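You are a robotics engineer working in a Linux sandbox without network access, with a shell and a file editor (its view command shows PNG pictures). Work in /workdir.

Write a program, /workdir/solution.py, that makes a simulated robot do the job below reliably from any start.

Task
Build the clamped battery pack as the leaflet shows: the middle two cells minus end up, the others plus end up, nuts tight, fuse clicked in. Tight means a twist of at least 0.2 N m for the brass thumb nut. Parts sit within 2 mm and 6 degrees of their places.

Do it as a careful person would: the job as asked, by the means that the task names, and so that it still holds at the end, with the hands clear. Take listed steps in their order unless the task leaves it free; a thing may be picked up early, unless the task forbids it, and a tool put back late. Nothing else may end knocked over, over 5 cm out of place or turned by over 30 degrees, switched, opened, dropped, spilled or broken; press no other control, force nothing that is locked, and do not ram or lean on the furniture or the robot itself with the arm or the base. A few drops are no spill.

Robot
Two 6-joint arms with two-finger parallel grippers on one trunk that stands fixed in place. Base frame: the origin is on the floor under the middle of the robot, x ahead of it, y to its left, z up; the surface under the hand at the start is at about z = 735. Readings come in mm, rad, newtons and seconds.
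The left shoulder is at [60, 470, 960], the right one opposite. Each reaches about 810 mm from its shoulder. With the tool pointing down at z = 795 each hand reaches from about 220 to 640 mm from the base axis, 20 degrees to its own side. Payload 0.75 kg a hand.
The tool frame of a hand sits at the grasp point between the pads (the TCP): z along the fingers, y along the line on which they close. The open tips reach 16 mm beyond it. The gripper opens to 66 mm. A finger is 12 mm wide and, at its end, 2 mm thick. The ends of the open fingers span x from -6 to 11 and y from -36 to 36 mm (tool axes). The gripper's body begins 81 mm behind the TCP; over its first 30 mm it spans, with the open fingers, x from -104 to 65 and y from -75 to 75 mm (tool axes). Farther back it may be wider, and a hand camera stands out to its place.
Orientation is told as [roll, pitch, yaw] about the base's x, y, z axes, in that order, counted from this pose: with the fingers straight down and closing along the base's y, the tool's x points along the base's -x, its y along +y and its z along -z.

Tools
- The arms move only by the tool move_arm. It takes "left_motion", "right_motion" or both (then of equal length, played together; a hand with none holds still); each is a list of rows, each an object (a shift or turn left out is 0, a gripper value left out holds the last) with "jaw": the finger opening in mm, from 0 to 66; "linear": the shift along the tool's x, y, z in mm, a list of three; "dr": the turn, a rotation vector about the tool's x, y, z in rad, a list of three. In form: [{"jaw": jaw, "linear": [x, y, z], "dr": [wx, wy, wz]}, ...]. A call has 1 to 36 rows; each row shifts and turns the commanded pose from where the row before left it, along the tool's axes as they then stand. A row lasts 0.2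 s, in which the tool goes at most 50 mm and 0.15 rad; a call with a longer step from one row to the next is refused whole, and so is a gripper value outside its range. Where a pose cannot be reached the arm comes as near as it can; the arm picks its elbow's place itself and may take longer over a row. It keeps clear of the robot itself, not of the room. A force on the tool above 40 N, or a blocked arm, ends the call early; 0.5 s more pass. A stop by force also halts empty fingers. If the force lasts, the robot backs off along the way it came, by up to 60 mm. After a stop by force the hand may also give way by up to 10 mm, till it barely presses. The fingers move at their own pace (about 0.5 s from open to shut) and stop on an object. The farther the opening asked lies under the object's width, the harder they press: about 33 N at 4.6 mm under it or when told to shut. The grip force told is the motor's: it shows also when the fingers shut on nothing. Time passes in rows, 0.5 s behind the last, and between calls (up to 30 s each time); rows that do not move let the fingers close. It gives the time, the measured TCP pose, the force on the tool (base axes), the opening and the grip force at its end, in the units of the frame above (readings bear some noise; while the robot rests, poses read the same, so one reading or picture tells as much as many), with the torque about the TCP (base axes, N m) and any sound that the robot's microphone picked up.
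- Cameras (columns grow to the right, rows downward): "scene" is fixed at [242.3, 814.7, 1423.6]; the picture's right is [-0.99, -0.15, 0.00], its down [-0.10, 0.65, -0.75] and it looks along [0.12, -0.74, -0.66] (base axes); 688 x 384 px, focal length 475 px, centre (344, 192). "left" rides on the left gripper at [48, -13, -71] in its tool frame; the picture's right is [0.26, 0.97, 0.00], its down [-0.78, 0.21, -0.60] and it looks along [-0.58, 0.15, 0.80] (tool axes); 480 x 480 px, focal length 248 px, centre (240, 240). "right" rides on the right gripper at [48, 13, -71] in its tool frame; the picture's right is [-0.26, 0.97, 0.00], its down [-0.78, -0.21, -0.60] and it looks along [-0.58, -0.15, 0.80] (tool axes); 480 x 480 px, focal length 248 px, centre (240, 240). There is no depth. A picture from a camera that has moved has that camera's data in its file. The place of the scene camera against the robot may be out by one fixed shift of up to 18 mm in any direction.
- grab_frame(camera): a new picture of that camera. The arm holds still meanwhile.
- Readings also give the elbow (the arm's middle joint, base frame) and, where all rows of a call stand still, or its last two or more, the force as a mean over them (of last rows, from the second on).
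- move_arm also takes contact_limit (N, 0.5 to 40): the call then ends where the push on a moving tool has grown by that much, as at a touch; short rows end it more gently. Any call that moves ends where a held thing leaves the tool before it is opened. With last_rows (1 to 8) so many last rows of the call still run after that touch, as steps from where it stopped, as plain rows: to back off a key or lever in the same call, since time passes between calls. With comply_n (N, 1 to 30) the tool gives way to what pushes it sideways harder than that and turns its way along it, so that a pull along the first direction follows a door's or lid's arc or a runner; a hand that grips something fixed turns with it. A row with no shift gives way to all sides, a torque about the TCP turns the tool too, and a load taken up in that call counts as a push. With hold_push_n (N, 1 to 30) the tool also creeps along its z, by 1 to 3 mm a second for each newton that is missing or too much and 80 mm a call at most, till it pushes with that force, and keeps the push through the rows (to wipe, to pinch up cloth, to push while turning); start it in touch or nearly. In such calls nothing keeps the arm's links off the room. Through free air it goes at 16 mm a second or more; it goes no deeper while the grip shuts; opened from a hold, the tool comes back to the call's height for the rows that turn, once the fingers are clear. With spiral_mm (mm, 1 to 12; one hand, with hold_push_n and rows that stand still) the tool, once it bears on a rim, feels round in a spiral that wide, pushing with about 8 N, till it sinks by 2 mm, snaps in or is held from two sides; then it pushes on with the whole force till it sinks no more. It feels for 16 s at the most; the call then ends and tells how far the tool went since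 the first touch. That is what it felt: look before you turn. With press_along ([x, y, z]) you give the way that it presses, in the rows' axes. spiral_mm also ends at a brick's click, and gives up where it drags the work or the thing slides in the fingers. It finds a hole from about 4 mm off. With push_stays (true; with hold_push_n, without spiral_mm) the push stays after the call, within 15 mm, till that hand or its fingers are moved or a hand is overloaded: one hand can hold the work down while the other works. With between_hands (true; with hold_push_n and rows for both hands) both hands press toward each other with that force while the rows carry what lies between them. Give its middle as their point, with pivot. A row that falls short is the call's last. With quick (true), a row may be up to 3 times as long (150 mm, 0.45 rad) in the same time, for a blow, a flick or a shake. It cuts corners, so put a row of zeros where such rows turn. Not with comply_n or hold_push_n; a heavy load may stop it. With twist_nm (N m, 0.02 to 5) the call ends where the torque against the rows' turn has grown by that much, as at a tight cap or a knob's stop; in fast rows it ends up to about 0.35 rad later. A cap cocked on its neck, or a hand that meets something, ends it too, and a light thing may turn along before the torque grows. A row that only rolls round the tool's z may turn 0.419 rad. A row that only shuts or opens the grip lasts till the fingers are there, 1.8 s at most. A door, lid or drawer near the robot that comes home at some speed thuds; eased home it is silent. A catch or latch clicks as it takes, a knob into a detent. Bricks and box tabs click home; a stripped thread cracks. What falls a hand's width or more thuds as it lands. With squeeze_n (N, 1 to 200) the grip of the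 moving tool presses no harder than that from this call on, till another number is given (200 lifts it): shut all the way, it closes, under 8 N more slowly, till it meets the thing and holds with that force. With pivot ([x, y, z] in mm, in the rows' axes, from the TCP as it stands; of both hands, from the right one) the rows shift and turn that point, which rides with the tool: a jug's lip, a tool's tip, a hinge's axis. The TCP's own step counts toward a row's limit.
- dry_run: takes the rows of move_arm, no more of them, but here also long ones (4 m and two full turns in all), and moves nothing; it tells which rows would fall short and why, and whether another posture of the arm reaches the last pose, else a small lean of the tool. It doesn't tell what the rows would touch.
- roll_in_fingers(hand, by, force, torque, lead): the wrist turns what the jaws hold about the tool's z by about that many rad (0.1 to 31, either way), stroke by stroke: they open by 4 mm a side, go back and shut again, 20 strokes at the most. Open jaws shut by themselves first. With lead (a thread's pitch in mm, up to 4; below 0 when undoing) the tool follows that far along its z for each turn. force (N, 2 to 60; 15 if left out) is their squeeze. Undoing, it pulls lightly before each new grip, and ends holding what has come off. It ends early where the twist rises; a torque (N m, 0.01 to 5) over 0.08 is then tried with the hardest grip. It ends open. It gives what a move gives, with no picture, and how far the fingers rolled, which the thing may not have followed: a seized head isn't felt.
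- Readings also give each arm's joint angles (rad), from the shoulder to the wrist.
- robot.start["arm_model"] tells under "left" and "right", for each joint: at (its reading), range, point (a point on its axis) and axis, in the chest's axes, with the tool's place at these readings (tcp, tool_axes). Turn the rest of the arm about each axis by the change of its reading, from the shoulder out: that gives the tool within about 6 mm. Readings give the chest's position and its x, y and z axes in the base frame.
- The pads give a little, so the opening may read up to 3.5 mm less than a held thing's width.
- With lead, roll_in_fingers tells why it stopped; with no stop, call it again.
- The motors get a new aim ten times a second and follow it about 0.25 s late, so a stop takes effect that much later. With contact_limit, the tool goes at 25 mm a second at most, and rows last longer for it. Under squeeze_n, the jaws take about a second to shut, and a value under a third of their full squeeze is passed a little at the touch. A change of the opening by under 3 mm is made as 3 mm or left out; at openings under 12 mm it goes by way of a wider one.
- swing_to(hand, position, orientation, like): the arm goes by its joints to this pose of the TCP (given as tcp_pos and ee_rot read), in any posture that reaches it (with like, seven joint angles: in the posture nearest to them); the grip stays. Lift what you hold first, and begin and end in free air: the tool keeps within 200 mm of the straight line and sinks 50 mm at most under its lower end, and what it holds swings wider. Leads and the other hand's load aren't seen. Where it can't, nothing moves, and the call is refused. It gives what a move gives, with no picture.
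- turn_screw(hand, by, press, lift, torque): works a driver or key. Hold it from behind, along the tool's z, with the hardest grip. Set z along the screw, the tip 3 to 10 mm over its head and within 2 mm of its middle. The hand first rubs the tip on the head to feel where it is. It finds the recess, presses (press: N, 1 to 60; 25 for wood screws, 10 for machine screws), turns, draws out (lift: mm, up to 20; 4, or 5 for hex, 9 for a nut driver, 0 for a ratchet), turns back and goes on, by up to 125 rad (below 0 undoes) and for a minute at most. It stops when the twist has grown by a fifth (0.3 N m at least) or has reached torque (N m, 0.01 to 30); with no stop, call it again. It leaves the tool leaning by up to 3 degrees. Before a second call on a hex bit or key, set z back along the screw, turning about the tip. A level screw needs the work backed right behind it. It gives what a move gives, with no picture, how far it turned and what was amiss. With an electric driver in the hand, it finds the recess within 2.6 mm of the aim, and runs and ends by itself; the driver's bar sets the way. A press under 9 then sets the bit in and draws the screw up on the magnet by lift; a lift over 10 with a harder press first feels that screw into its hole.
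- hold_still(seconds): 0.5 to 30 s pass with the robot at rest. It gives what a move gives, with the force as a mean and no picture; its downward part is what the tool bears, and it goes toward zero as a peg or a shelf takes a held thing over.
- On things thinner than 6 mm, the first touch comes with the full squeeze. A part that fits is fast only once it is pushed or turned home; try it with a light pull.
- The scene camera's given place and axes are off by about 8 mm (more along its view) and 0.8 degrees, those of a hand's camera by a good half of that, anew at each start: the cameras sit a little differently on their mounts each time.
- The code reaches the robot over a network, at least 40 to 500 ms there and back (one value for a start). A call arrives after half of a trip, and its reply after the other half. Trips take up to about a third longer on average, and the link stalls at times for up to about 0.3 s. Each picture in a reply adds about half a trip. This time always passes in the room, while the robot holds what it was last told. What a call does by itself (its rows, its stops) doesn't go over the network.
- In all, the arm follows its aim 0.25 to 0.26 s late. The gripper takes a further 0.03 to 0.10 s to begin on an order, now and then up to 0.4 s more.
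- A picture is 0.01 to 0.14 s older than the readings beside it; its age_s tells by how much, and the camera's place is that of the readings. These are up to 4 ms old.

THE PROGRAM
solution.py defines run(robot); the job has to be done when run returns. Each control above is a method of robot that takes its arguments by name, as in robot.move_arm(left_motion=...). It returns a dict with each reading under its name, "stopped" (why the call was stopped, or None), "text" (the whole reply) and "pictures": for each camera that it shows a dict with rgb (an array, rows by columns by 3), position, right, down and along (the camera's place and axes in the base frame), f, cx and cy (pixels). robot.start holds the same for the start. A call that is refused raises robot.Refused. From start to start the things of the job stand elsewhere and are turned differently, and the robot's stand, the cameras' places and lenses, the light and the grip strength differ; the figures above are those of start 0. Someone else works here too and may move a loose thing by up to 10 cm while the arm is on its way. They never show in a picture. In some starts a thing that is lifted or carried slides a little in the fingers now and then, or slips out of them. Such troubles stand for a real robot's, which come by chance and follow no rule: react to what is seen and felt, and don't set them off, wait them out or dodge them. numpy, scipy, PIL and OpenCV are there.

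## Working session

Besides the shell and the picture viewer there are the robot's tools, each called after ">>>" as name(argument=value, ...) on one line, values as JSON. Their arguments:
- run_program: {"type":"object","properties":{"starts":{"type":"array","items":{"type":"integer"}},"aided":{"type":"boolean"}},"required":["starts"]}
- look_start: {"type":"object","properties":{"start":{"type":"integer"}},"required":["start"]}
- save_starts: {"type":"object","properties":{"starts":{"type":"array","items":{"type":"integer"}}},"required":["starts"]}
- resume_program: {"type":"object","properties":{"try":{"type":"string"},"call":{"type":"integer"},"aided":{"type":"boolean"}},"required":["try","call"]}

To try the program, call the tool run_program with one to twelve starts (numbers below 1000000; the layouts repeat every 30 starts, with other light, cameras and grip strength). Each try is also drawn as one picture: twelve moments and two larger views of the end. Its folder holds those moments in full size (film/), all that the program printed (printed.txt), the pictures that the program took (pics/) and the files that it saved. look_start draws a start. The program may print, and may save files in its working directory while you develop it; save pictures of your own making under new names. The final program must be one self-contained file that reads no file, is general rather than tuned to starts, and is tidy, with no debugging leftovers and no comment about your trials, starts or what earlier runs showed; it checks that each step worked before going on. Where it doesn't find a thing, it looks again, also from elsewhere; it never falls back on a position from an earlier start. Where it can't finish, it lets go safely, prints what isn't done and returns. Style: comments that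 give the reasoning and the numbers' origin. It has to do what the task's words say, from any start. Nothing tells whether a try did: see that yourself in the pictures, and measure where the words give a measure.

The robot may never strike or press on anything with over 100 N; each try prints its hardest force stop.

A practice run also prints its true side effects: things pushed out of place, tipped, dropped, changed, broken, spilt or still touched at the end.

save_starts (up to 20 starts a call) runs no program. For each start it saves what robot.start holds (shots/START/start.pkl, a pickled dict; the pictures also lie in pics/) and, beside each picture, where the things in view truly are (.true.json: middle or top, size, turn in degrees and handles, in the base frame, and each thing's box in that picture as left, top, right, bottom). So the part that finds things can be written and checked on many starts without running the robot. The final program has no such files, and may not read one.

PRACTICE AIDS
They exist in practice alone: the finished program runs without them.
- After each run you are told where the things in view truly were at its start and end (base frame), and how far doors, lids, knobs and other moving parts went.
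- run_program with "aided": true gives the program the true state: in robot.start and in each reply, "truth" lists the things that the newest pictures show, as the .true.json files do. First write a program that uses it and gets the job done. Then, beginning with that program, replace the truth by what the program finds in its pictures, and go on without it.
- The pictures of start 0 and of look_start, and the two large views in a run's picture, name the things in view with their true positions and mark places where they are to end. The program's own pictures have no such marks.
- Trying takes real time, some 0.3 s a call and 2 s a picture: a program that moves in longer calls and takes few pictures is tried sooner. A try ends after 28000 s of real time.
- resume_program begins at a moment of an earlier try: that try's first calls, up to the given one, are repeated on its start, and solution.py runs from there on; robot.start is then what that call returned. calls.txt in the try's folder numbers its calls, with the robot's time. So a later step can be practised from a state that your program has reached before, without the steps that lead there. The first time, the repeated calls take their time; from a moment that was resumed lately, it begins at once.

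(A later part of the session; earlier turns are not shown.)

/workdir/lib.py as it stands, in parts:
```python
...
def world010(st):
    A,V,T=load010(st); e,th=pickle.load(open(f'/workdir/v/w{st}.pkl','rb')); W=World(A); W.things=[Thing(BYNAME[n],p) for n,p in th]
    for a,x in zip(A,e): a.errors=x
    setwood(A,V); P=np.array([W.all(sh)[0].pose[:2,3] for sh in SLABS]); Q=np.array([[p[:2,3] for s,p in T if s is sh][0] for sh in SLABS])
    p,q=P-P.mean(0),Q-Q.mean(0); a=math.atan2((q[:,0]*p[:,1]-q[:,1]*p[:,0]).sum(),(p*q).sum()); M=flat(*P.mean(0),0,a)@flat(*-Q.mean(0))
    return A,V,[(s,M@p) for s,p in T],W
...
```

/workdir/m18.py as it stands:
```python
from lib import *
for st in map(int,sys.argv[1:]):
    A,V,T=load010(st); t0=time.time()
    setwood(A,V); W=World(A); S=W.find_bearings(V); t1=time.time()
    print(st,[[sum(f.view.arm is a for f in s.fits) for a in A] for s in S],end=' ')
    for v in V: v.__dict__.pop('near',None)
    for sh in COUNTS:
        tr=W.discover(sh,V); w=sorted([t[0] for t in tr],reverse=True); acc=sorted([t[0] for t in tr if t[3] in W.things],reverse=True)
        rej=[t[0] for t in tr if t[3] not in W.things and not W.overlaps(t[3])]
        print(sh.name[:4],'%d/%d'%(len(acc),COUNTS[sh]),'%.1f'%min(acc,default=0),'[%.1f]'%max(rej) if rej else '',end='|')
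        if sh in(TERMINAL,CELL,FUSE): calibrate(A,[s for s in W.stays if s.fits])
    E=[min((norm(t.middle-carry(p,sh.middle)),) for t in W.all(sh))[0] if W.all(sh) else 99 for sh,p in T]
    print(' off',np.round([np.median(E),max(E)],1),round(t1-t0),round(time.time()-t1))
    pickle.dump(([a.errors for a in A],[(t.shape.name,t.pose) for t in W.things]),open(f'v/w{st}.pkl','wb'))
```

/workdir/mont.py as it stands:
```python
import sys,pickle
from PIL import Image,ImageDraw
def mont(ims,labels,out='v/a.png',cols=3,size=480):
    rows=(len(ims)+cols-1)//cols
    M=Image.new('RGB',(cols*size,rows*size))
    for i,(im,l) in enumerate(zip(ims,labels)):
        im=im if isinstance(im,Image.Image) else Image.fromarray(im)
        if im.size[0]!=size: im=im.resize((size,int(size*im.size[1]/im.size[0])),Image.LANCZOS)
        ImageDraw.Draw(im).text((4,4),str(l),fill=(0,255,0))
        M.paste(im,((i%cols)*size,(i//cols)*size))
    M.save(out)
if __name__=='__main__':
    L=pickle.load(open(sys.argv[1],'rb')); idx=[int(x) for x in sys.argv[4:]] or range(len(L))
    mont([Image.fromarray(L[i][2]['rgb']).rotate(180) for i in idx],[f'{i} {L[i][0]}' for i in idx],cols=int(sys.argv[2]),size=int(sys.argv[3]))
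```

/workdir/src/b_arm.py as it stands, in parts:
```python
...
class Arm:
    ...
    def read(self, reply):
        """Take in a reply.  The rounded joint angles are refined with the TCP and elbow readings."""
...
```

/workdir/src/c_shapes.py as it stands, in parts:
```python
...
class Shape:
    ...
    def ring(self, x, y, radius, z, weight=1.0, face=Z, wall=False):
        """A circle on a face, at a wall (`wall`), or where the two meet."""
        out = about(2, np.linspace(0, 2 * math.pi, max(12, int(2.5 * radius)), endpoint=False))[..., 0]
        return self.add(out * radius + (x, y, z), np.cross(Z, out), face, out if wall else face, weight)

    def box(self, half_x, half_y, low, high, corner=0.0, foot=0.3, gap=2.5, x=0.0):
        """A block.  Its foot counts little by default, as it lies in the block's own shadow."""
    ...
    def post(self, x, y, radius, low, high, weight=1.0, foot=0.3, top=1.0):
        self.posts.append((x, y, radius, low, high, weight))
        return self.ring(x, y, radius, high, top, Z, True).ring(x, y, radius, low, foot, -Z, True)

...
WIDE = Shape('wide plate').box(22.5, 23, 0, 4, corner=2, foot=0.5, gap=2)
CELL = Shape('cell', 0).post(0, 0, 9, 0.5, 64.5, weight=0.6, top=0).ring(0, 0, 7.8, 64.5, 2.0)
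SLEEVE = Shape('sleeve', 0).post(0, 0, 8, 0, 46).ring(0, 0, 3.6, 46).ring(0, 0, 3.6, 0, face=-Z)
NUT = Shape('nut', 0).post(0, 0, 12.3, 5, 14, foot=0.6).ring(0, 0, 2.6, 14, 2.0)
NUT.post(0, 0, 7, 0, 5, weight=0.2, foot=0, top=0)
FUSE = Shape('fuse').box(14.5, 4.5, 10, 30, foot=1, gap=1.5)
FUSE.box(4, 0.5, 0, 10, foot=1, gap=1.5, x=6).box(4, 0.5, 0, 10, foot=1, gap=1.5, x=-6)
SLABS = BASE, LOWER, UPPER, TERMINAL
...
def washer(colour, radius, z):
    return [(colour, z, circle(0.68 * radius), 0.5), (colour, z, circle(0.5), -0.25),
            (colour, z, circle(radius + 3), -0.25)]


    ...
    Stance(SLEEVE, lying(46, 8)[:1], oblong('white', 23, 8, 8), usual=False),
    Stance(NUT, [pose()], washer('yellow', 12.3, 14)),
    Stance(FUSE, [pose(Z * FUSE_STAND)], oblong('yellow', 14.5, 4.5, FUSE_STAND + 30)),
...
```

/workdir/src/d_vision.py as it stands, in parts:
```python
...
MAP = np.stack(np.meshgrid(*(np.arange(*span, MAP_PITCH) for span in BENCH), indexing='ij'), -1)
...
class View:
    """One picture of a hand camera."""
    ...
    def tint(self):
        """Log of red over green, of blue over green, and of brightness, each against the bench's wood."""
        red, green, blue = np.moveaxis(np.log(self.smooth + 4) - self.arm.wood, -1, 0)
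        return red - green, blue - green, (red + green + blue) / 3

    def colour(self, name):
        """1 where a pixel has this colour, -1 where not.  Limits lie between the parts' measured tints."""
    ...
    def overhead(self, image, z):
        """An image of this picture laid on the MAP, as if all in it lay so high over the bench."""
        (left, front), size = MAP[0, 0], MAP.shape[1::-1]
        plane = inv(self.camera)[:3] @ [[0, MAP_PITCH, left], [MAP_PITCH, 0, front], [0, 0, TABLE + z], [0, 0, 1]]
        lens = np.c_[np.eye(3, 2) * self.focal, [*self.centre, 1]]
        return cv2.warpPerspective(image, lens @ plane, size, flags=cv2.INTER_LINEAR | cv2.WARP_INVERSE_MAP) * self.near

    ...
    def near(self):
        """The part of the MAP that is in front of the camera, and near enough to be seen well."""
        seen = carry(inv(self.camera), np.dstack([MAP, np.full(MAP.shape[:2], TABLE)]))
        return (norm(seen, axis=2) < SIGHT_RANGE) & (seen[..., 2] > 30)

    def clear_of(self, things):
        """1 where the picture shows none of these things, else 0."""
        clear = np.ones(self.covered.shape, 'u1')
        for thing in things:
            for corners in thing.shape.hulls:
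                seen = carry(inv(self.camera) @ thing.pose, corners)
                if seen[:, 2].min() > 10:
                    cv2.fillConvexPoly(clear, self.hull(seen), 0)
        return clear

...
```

View /workdir/v/a.png

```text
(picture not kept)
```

```bash
cd /workdir
python3 - <<'E'
p='/workdir/src/c_shapes.py'
s=open(p).read()
s=s.replace("ring(0, 0, 7.8, 64.5, 2.0)","ring(0, 0, 8, 64.5, 2.0)").replace(".ring(0, 0, 3.6, 46).ring(0, 0, 3.6, 0, face=-Z)",".ring(0, 0, 3.3, 46).ring(0, 0, 3.3, 0, face=-Z)")
s=s.replace("post(0, 0, 12.3, 5, 14, foot=0.6).ring(0, 0, 2.6, 14, 2.0)","post(0, 0, 12.4, 5, 14, foot=0.6).ring(0, 0, 2.7, 14, 2.0)").replace("washer('yellow', 12.3, 14)","washer('yellow', 12.4, 14)")
s=s.replace("box(14.5, 4.5, 10, 30, foot=1, gap=1.5)","box(14.3, 4.35, 10, 30, foot=0.7, gap=1.5)").replace("box(4, 0.5, 0, 10","box(4.1, 0.5, 0, 10")
open(p,'w').write(s)
p='/workdir/src/d_vision.py'
s=open(p).read()
s=s.replace('''    def clear_of(self''','''    def bare(self):
        """Where on the MAP this picture shows bare bench: the colour of wood, and no edges near."""
        shade = cv2.GaussianBlur(self.tint[2], (0, 0), 1.0)
        rough = np.hypot(cv2.Sobel(shade, -1, 1, 0), cv2.Sobel(shade, -1, 0, 1)) / 8 > 0.035
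        plain = (self.colour('wood') > 0) & ~rough
        return self.overhead(cv2.erode(plain.astype('f4'), np.ones((5, 5))), 0) > 0.9

    def clear_of(self''')
open(p,'w').write(s)
E
export OMP_NUM_THREADS=1 OPENBLAS_NUM_THREADS=1; python3 m18.py 0 1 2 3 4 5 > v/o1 & python3 m18.py 6 7 8 9 10 11 > v/o2; wait; cat v/o1 v/o2 | cut -d'|' -f5-
cat > m21.py <<'E'
from lib import *
ims=[]
for st in range(12):
    A,V,T,W=world010(st); bare=np.any([v.bare() for v in V],0)
    L=np.array([np.dstack([v.overhead(v.smooth[...,c]*(1-v.covered),0) for c in range(3)]) for v in V]); L[L.min(3)<5]=np.nan; im=np.nan_to_num(np.nanmedian(L,0))
    im[bare]=im[bare]*.5+[0,110,0]; im=im.astype('u1')
    for t in W.things:
        for p in t.skin: im[int((p[0]-200)/2),int((p[1]+440)/2)]=(255,0,0)
    ims.append(im[::-1,::-1])
cv2.imwrite('v/a.png',np.vstack([np.hstack(ims[i:i+3]) for i in range(0,12,3)])[...,::-1])
E
python3 m21.py 2>/dev/null
```

```text
wide 2/2 1.7 [-1.5]|narr 2/2 1.1 [-1.9]|cell 6/6 0.9 |slee 2/2 4.2 [-0.8]|nut 2/2 2.9 [-2.4]|fuse 1/1 2.4 [-1.6]| off [6.2 8.8] 25 26
wide 2/2 2.3 [-1.9]|narr 2/2 2.1 |cell 6/6 0.3 |slee 2/2 2.0 |nut 2/2 2.3 [0.3]|fuse 1/1 2.4 | off [5.1 6.1] 25 23
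wide 2/2 1.5 [-3.1]|narr 2/2 3.0 [0.1]|cell 6/6 0.6 |slee 2/2 4.4 |nut 2/2 2.7 |fuse 1/1 2.2 | off [12.4 14.1] 23 27
wide 2/2 2.5 [-0.6]|narr 2/2 2.1 [0.3]|cell 5/6 0.5 [-0.8]|slee 2/2 2.6 [-2.8]|nut 2/2 3.5 [0.4]|fuse 1/1 2.1 [-2.8]| off [ 6.8 38.6] 24 26
wide 2/2 3.1 [-1.5]|narr 2/2 2.2 [0.4]|cell 4/6 1.2 [0.2]|slee 2/2 2.3 [-3.9]|nut 2/2 2.5 [0.4]|fuse 1/1 1.1 [-1.5]| off [ 1.1 42.8] 21 27
wide 2/2 1.5 [-1.9]|narr 2/2 2.5 [-0.3]|cell 6/6 0.8 [-0.5]|slee 2/2 2.1 |nut 2/2 1.8 |fuse 1/1 2.7 [-3.8]| off [3.3 5.1] 21 23
wide 2/2 1.4 [-0.8]|narr 2/2 0.9 [-0.9]|cell 4/6 0.8 [0.2]|slee 2/2 0.9 |nut 2/2 3.4 |fuse 1/1 1.3 [-6.7]| off [ 2.6 39.9] 24 26
wide 2/2 0.5 [-0.6]|narr 2/2 0.8 [0.5]|cell 6/6 0.5 |slee 2/2 3.2 |nut 2/2 4.0 [-1.6]|fuse 1/1 4.0 [-4.3]| off [ 9.2 15.3] 21 25
wide 1/2 1.6 [-0.4]|narr 2/2 0.8 [-1.1]|cell 6/6 0.5 [-0.6]|slee 2/2 2.8 |nut 2/2 4.7 |fuse 1/1 1.0 [-7.7]| off [ 5.2 71.5] 22 24
wide 2/2 1.3 [-2.4]|narr 2/2 1.0 [0.6]|cell 6/6 0.6 |slee 2/2 3.1 |nut 2/2 2.9 [-2.1]|fuse 1/1 1.0 [-1.2]| off [5.2 7.4] 24 25
wide 2/2 1.9 [-1.6]|narr 2/2 1.1 [0.5]|cell 5/6 0.7 [-0.3]|slee 2/2 2.8 |nut 2/2 2.2 |fuse 1/1 1.0 | off [ 7.5 36.5] 20 24
wide 2/2 2.3 [1.1]|narr 2/2 1.5 [0.5]|cell 6/6 0.3 [-2.2]|slee 2/2 3.0 |nut 2/2 3.1 |fuse 1/1 3.9 [-4.2]| off [ 2.7 68.8] 19 25
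```

View /workdir/v/a.png

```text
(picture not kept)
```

```bash
cd /workdir && df -h . | tail -1 && ls runs/010_start0 runs/010_start0/pics | head -30 && head -5 runs/010_start0/calls.txt | cut -c1-200 && python3 - <<'E'
import pickle
s=pickle.load(open('/workdir/shots/0/start.pkl','rb'))
print([j['range'] for j in s['arm_model']['left']['joints']] if 'joints' in s['arm_model']['left'] else s['arm_model']['left'])
E
```

```text
/dev/vda        252G  2.5G   79G   4% /
runs/010_start0:
calls.txt
film
film.png
log.pkl
pics
printed.txt
solution.py

runs/010_start0/pics:
000_left.json
000_left.png
000_right.json
000_right.png
000_scene.json
000_scene.png
004_left.json
004_left.png
007_left.json
007_left.png
009_left.json
009_left.png
013_left.json
013_left.png
015_left.json
015_left.png
018_left.json
018_left.png
020_left.json
020_left.png
1 1.7 s swing_to
2 3.7 s swing_to
3 5.0 s move_arm
4 5.4 s grab_frame
5 6.9 s move_arm
{'at': [0.87371, 0.1213, 0.0, 1.31004, 0.00105, 1.72089, 0.87214], 'range': [[-3.05433, 3.05433], [-1.81514, 1.22173], [0.0, 0.0], [0.03491, 3.10669], [-3.05433, 3.05433], [-1.8326, 2.19911], [-3.05433, 3.05433]], 'point': [[60.0, 470.0, -48.1], [60.0, 470.0, 0.0], [60.0, 470.0, 0.0], [121.3, 396.8, 290.6], [248.4, 245.0, 318.4], [312.0, 169.1, 332.3], [311.2, 169.9, 227.5]], 'axis': [[0.0, 0.0, -1.0], [0.7667, 0.642, 0.0], [0.0, 0.0, 0.0], [0.7667, 0.642, 0.0], [-0.6357, 0.7593, -0.1389], [0.7668, 0.6419, -0.001], [0.0077, -0.0077, 0.9999]], 'slides': [False, False, False, False, False, False, False], 'tcp': [310.5, 170.6, 132.5], 'tool_axes': [[-1.0, 0.0009, 0.0069], [0.0009, 1.0, 0.0076], [-0.0069, 0.0077, -0.9999]]}
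```

```bash
cd /workdir && ls && wc -l src/*.py
```

```text
build.py
cal010.pkl
col.pkl
dev0.py
fits006.pkl
fits007.pkl
fits009.pkl
fr.py
head.py
kin0.py
lay.py
lib.py
m1.py
m10.py
m11.py
m12.py
m13.py
m14.py
m15.py
m16.py
m17.py
m18.py
m19.py
m2.py
m20.py
m21.py
m3.py
m4.py
m5.py
m6.py
m7.py
m8.py
m9.py
mont.py
mounts010.pkl
p_pulse.py
p_round.py
p_survey.py
pics
plot.py
runs
sc.py
shots
solution.py
src
start0
tri.py
v
vis0.py
   81 src/a_geom.py
  181 src/b_arm.py
  247 src/c_shapes.py
  293 src/d_vision.py
  101 src/e_world.py
  903 total
```

```bash
cd /workdir && cat src/a_geom.py src/b_arm.py
```

```text
import functools
import math

import cv2
import numpy as np
from scipy.spatial import cKDTree
from scipy.spatial.transform import Rotation

# ---------------------------------------------------------------------------
# Geometry.  Lengths are in mm, angles in rad, poses are 4 x 4 matrices.
# ---------------------------------------------------------------------------
DEG = math.pi / 180
X, Y, Z = np.eye(3)
TABLE = 735.0                              # height of the bench, from the task
BENCH = (200, 760), (-440, 640)            # the stretch of it, in x and y, that is searched
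POINT_DOWN = np.diag([-1.0, 1.0, -1.0])    # the tool's axes at roll = pitch = yaw = 0
norm, inv = np.linalg.norm, np.linalg.inv


def rot(vector):
    return cv2.Rodrigues(np.asarray(vector, float))[0]


def rotvec(matrix):
    return Rotation.from_matrix(matrix[..., :3, :3]).as_rotvec()


def pose(place=(0, 0, 0), axes=np.eye(3)):
    """A pose, or an array of them where place or axes have leading axes."""
    out = np.zeros(np.broadcast_shapes(np.shape(place)[:-1], axes.shape[:-2]) + (4, 4))
    out[..., :3, :3], out[..., :3, 3], out[..., 3, 3] = axes, place, 1
    return out


def flat(x, y, z=0.0, yaw=0.0):
    """Pose of a thing that stands level."""
    return pose((x, y, z), rot(Z * yaw))


def carry(frame, points):
    return np.asarray(points, float) @ frame[:3, :3].T + frame[:3, 3]


def step(six):
    """Pose of a shift (first three numbers) and a turn (last three)."""
    return pose(six[:3], rot(six[3:]))


def unstep(frame):
    return np.concatenate([frame[..., :3, 3], rotvec(frame)], -1)


def yaw_of(frame):
    return math.atan2(frame[1, 0], frame[0, 0])


def wrap(angle):
    return (angle + math.pi) % (2 * math.pi) - math.pi


def unit(vector):
    return vector / np.maximum(norm(vector, axis=-1, keepdims=True), 1e-9)


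def grid(*axes):
    """All combinations of the values, one to a row."""
    return np.stack(np.meshgrid(*axes, indexing='ij'), -1).reshape(-1, len(axes)).astype(float)


def angle_between(a, b):
    return math.acos(np.clip(unit(a) @ unit(b), -1, 1))


def between(a, b, share):
    """The pose that lies this share of the way from a to b."""
    return a @ step(unstep(inv(a) @ b) * share)


def spread(shift, turn):
    """Information matrix of a pose known to these standard deviations (one or three each)."""
    return np.diag(1 / np.r_[np.broadcast_to(shift, 3), np.broadcast_to(turn, 3)] ** 2)


# ---------------------------------------------------------------------------
# Arms.  Link lengths and joint ranges are those of robot.start["arm_model"].
# The "hand" frame has the tool's axes, with its origin midway between the
# very ends of the fingertips, because those are what has to be placed.
# ---------------------------------------------------------------------------
UPPER_ARM, ELBOW_OFFSET, FOREARM, WRIST_TO_TCP = 300.0, 60.0, 300.0, 199.8
LINK_TO_TOOL = np.array([[0, 0, 1], [0, 1, 0], [-1, 0, 0.0]])
JOINT_LOW = np.array([-3.0, -1.75, 0.36, -1.6, 0.25, -2.85])   # elbow bent, wrist not straight
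JOINT_HIGH = np.array([3.0, 1.15, 3.0, 1.6, 2.1, 2.85])
TCP_TO_HAND = pose((3.3, 0, 15.7))
WIDEST = 66.0
# What the readings leave out, and about how large it is: six joint offsets, the shoulder's
# shift, the roll axis' shift, and the camera's turn about the fingertips.
ERROR_SPREAD = np.array([0.01, 0.02, 0.02, 0.04, 0.04, 0.04, 3, 3, 3, 0.5, 0.5, 0.004, 0.004, 0.004])


def about(axis, angle):
    """Rotations about one coordinate axis, for an array of angles."""
    out = np.zeros(np.shape(angle) + (3, 3))
    i, j = (axis + 1) % 3, (axis + 2) % 3
    out[..., axis, axis] = 1
    out[..., i, i] = out[..., j, j] = np.cos(angle)
    out[..., j, i] = np.sin(angle)
    out[..., i, j] = -np.sin(angle)
    return out


def shoulder(sign):
    return np.array([60.0, 470.0 * sign, 960.0])


def tcp_pose(place, angles):
    return pose(place, Rotation.from_euler('xyz', angles).as_matrix() @ POINT_DOWN)


def forward(joints, sign):
    """TCP poses and elbow places for joint angles (any leading axes)."""
    q = np.moveaxis(joints, -1, 0)
    axes = about(2, -sign * q[0]) @ about(1, q[1])
    elbow = shoulder(sign) + axes @ [ELBOW_OFFSET, 0, UPPER_ARM]
    axes = axes @ about(1, q[2] - math.pi / 2)
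    wrist = elbow + axes[..., 0] * FOREARM
    axes = axes @ about(0, -sign * q[3]) @ about(1, q[4]) @ about(0, -sign * q[5])
    return pose(wrist + axes[..., 0] * WRIST_TO_TCP, axes @ LINK_TO_TOOL), elbow


def inverse(tcp, sign):
    """Elbow-up joint angles for TCP poses.  Out of reach, the elbow comes out straight."""
    wrist = tcp[..., :3, 3] - WRIST_TO_TCP * tcp[..., :3, 2] - shoulder(sign)
    bearing = np.arctan2(wrist[..., 1], wrist[..., 0])
    span, upper = norm(wrist, axis=-1), math.hypot(UPPER_ARM, ELBOW_OFFSET)
    kink = math.atan2(ELBOW_OFFSET, UPPER_ARM)
    rise = np.arccos(np.clip((upper ** 2 + span ** 2 - FOREARM ** 2) / (2 * upper * span), -1, 1))
    bend = np.arccos(np.clip((span ** 2 - upper ** 2 - FOREARM ** 2) / (2 * upper * FOREARM), -1, 1))
    lift, fold = np.arccos(wrist[..., 2] / span) - rise - kink, bend + kink
    forearm = about(2, bearing) @ about(1, lift + fold - math.pi / 2)
    rest = np.swapaxes(forearm, -1, -2) @ tcp[..., :3, :3] @ LINK_TO_TOOL.T
    return np.stack([-sign * bearing, lift, fold,
                     -sign * np.arctan2(rest[..., 1, 0], -rest[..., 2, 0]),
                     np.arccos(np.clip(rest[..., 0, 0], -1, 1)),
                     -sign * np.arctan2(rest[..., 0, 1], rest[..., 0, 2])], -1)


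def jacobian(function, values, nudge=1e-6):
    middle = function(values)
    return middle, np.array([function(values + e) - middle for e in np.eye(len(values)) * nudge]).T / nudge


class Trouble(Exception):
    """A step did not go as planned."""


class Arm:
    """One arm: where its hand truly is, and moves that allow for the joints' friction."""

    def __init__(self, robot, side):
        self.robot, self.side, self.sign = robot, side, 1 if side == 'left' else -1
        self.errors = np.zeros(len(ERROR_SPREAD))
        self.mount = None            # the camera's pose in the hand frame
        self.held = None             # the thing in the fingers
        self.command = None          # the TCP pose last commanded, None where that is not known
        self.read(robot.start)

    def read(self, reply):
        """Take in a reply.  The rounded joint angles are refined with the TCP and elbow readings."""
        get = lambda name: np.array(reply[f'{self.side}_{name}'], float)
        told = get('joint angles')[[0, 1, 3, 4, 5, 6]]
        tcp = tcp_pose(get('tcp_pos'), get('ee_rot'))

        def misfit(joints):
            at, elbow = forward(joints, self.sign)
            off = unstep(inv(tcp) @ at)
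            return np.r_[off[:3] / 0.1, (elbow - get('elbow')) / 0.1, off[3:] / 7e-4, (joints - told) / 7e-4]

        off, slope = jacobian(misfit, told)
        self.joints = told - np.linalg.lstsq(slope, off, rcond=None)[0]
        self.jaw, self.force, self.torque = float(get('gripper_width')), get('ft_force'), get('wrist_torque')
        self.text = reply['text']

    def hand_at(self, joints, errors=None):
        errors = self.errors if errors is None else errors
        tcp = forward(joints + errors[:6], self.sign)[0]
        return pose(errors[6:9]) @ tcp @ pose((*errors[9:11], 0)) @ TCP_TO_HAND

    def camera_at(self, joints, errors):
        return self.hand_at(joints, errors) @ pose(axes=rot(errors[11:])) @ self.mount

    def joints_for(self, hands):
        tcp = pose(-self.errors[6:9]) @ hands @ inv(pose((*self.errors[9:11], 0)) @ TCP_TO_HAND)
        return inverse(tcp, self.sign) - self.errors[:6]

    def reaches(self, hands, margin=0.0):
        joints = self.joints_for(hands)
        return ((joints > JOINT_LOW + margin) & (joints < JOINT_HIGH - margin)).all(-1)

    @property
    def hand(self):
        return self.hand_at(self.joints)

    def lag(self, joints, way):
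        """How far each joint rests from its command after moving the given way (-1 to 1).

        Measured in free air: a sag under gravity, and a friction band that at
        the shoulder grows with the wrist's distance from it.
        """
        tcp = forward(joints, self.sign)[0]
        out = norm((tcp[:3, 3] - WRIST_TO_TCP * tcp[:3, 2] - shoulder(self.sign))[:2])
        sag = np.array([0, 0.054 * out - 1.5, 6.5, 0, 1.2, 0])
        band = np.array([2.4, 0.026 * out + 9.5, 9.0, 2.2, 4.5, 3.0])
        return (sag - band * way) / 1000

    def jump(self, joints):
        """Swing to these joint angles, which also makes the commanded pose known."""
        tcp = forward(joints, self.sign)[0]
        place, turn = tcp[:3, 3].round(1), Rotation.from_matrix(tcp[:3, :3] @ POINT_DOWN).as_euler('xyz').round(3)
        self.read(self.robot.swing_to(hand=self.side, position=place.tolist(), orientation=turn.tolist(),
                                      like=np.insert(joints, 2, 0).tolist()))
        self.command = tcp_pose(place, turn)

    def play(self, commands, jaw=None, **options):
        """Command these joint angles row by row.  Tells whether all rows ran."""
        if self.command is None:
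            self.command = forward(self.joints - self.lag(self.joints, 0), self.sign)[0]
        rows = []
        for tcp in forward(np.array(commands), self.sign)[0]:
            move = unstep(inv(self.command) @ tcp)
            for left in range(int(max(norm(move[:3]) / 48, norm(move[3:]) / 0.145)) + 1, 0, -1):   # a row's limits
                # The robot takes rows to 0.1 mm and 0.1 mrad; summing just those keeps the command exact.
                move = unstep(inv(self.command) @ tcp) / left
                move = np.r_[move[:3].round(1), move[3:].round(4)]
                self.command = self.command @ step(move)
                rows.append({'linear': move[:3].tolist(), 'dr': move[3:].tolist()})
        if jaw is not None:
            rows[0]['jaw'] = float(jaw)
        for first in range(0, len(rows), 36):
            reply = self.robot.move_arm(**{f'{self.side}_motion': rows[first:first + 36]}, **options)
            self.read(reply)
            if reply['stopped'] or 'out of reach' in self.text or 'would meet' in self.text:
                self.command = forward(self.joints, self.sign)[0] if reply['stopped'] else None
                return False
        return True

    def follow(self, path, **options):
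        """Go through these joint angles, each commanded with the lag that its way there brings."""
        path = np.vstack([self.joints, path])
        # Under a milliradian or so a joint does better to stay where it is stuck.
        ways = np.tanh(np.diff(path, axis=0) * min(len(path) - 1, 6) / 1e-3)
        return self.play([q - self.lag(q, way) for q, way in zip(path[1:], ways)], **options)

    def line(self, hand, pace=10.0, **options):
        """Move the hand straight to a pose, by `pace` mm a row."""
        start = self.hand
        move = unstep(inv(start) @ hand)
        count = int(max(norm(move[:3]) / pace, norm(move[3:]) / 0.1)) + 1
        return self.follow(self.joints_for(np.array([between(start, hand, (i + 1) / count)
                                                     for i in range(count)])), **options)

    def grip(self, jaw, **options):
        self.read(self.robot.move_arm(**{f'{self.side}_motion': [{'jaw': float(jaw)}]}, **options))
```

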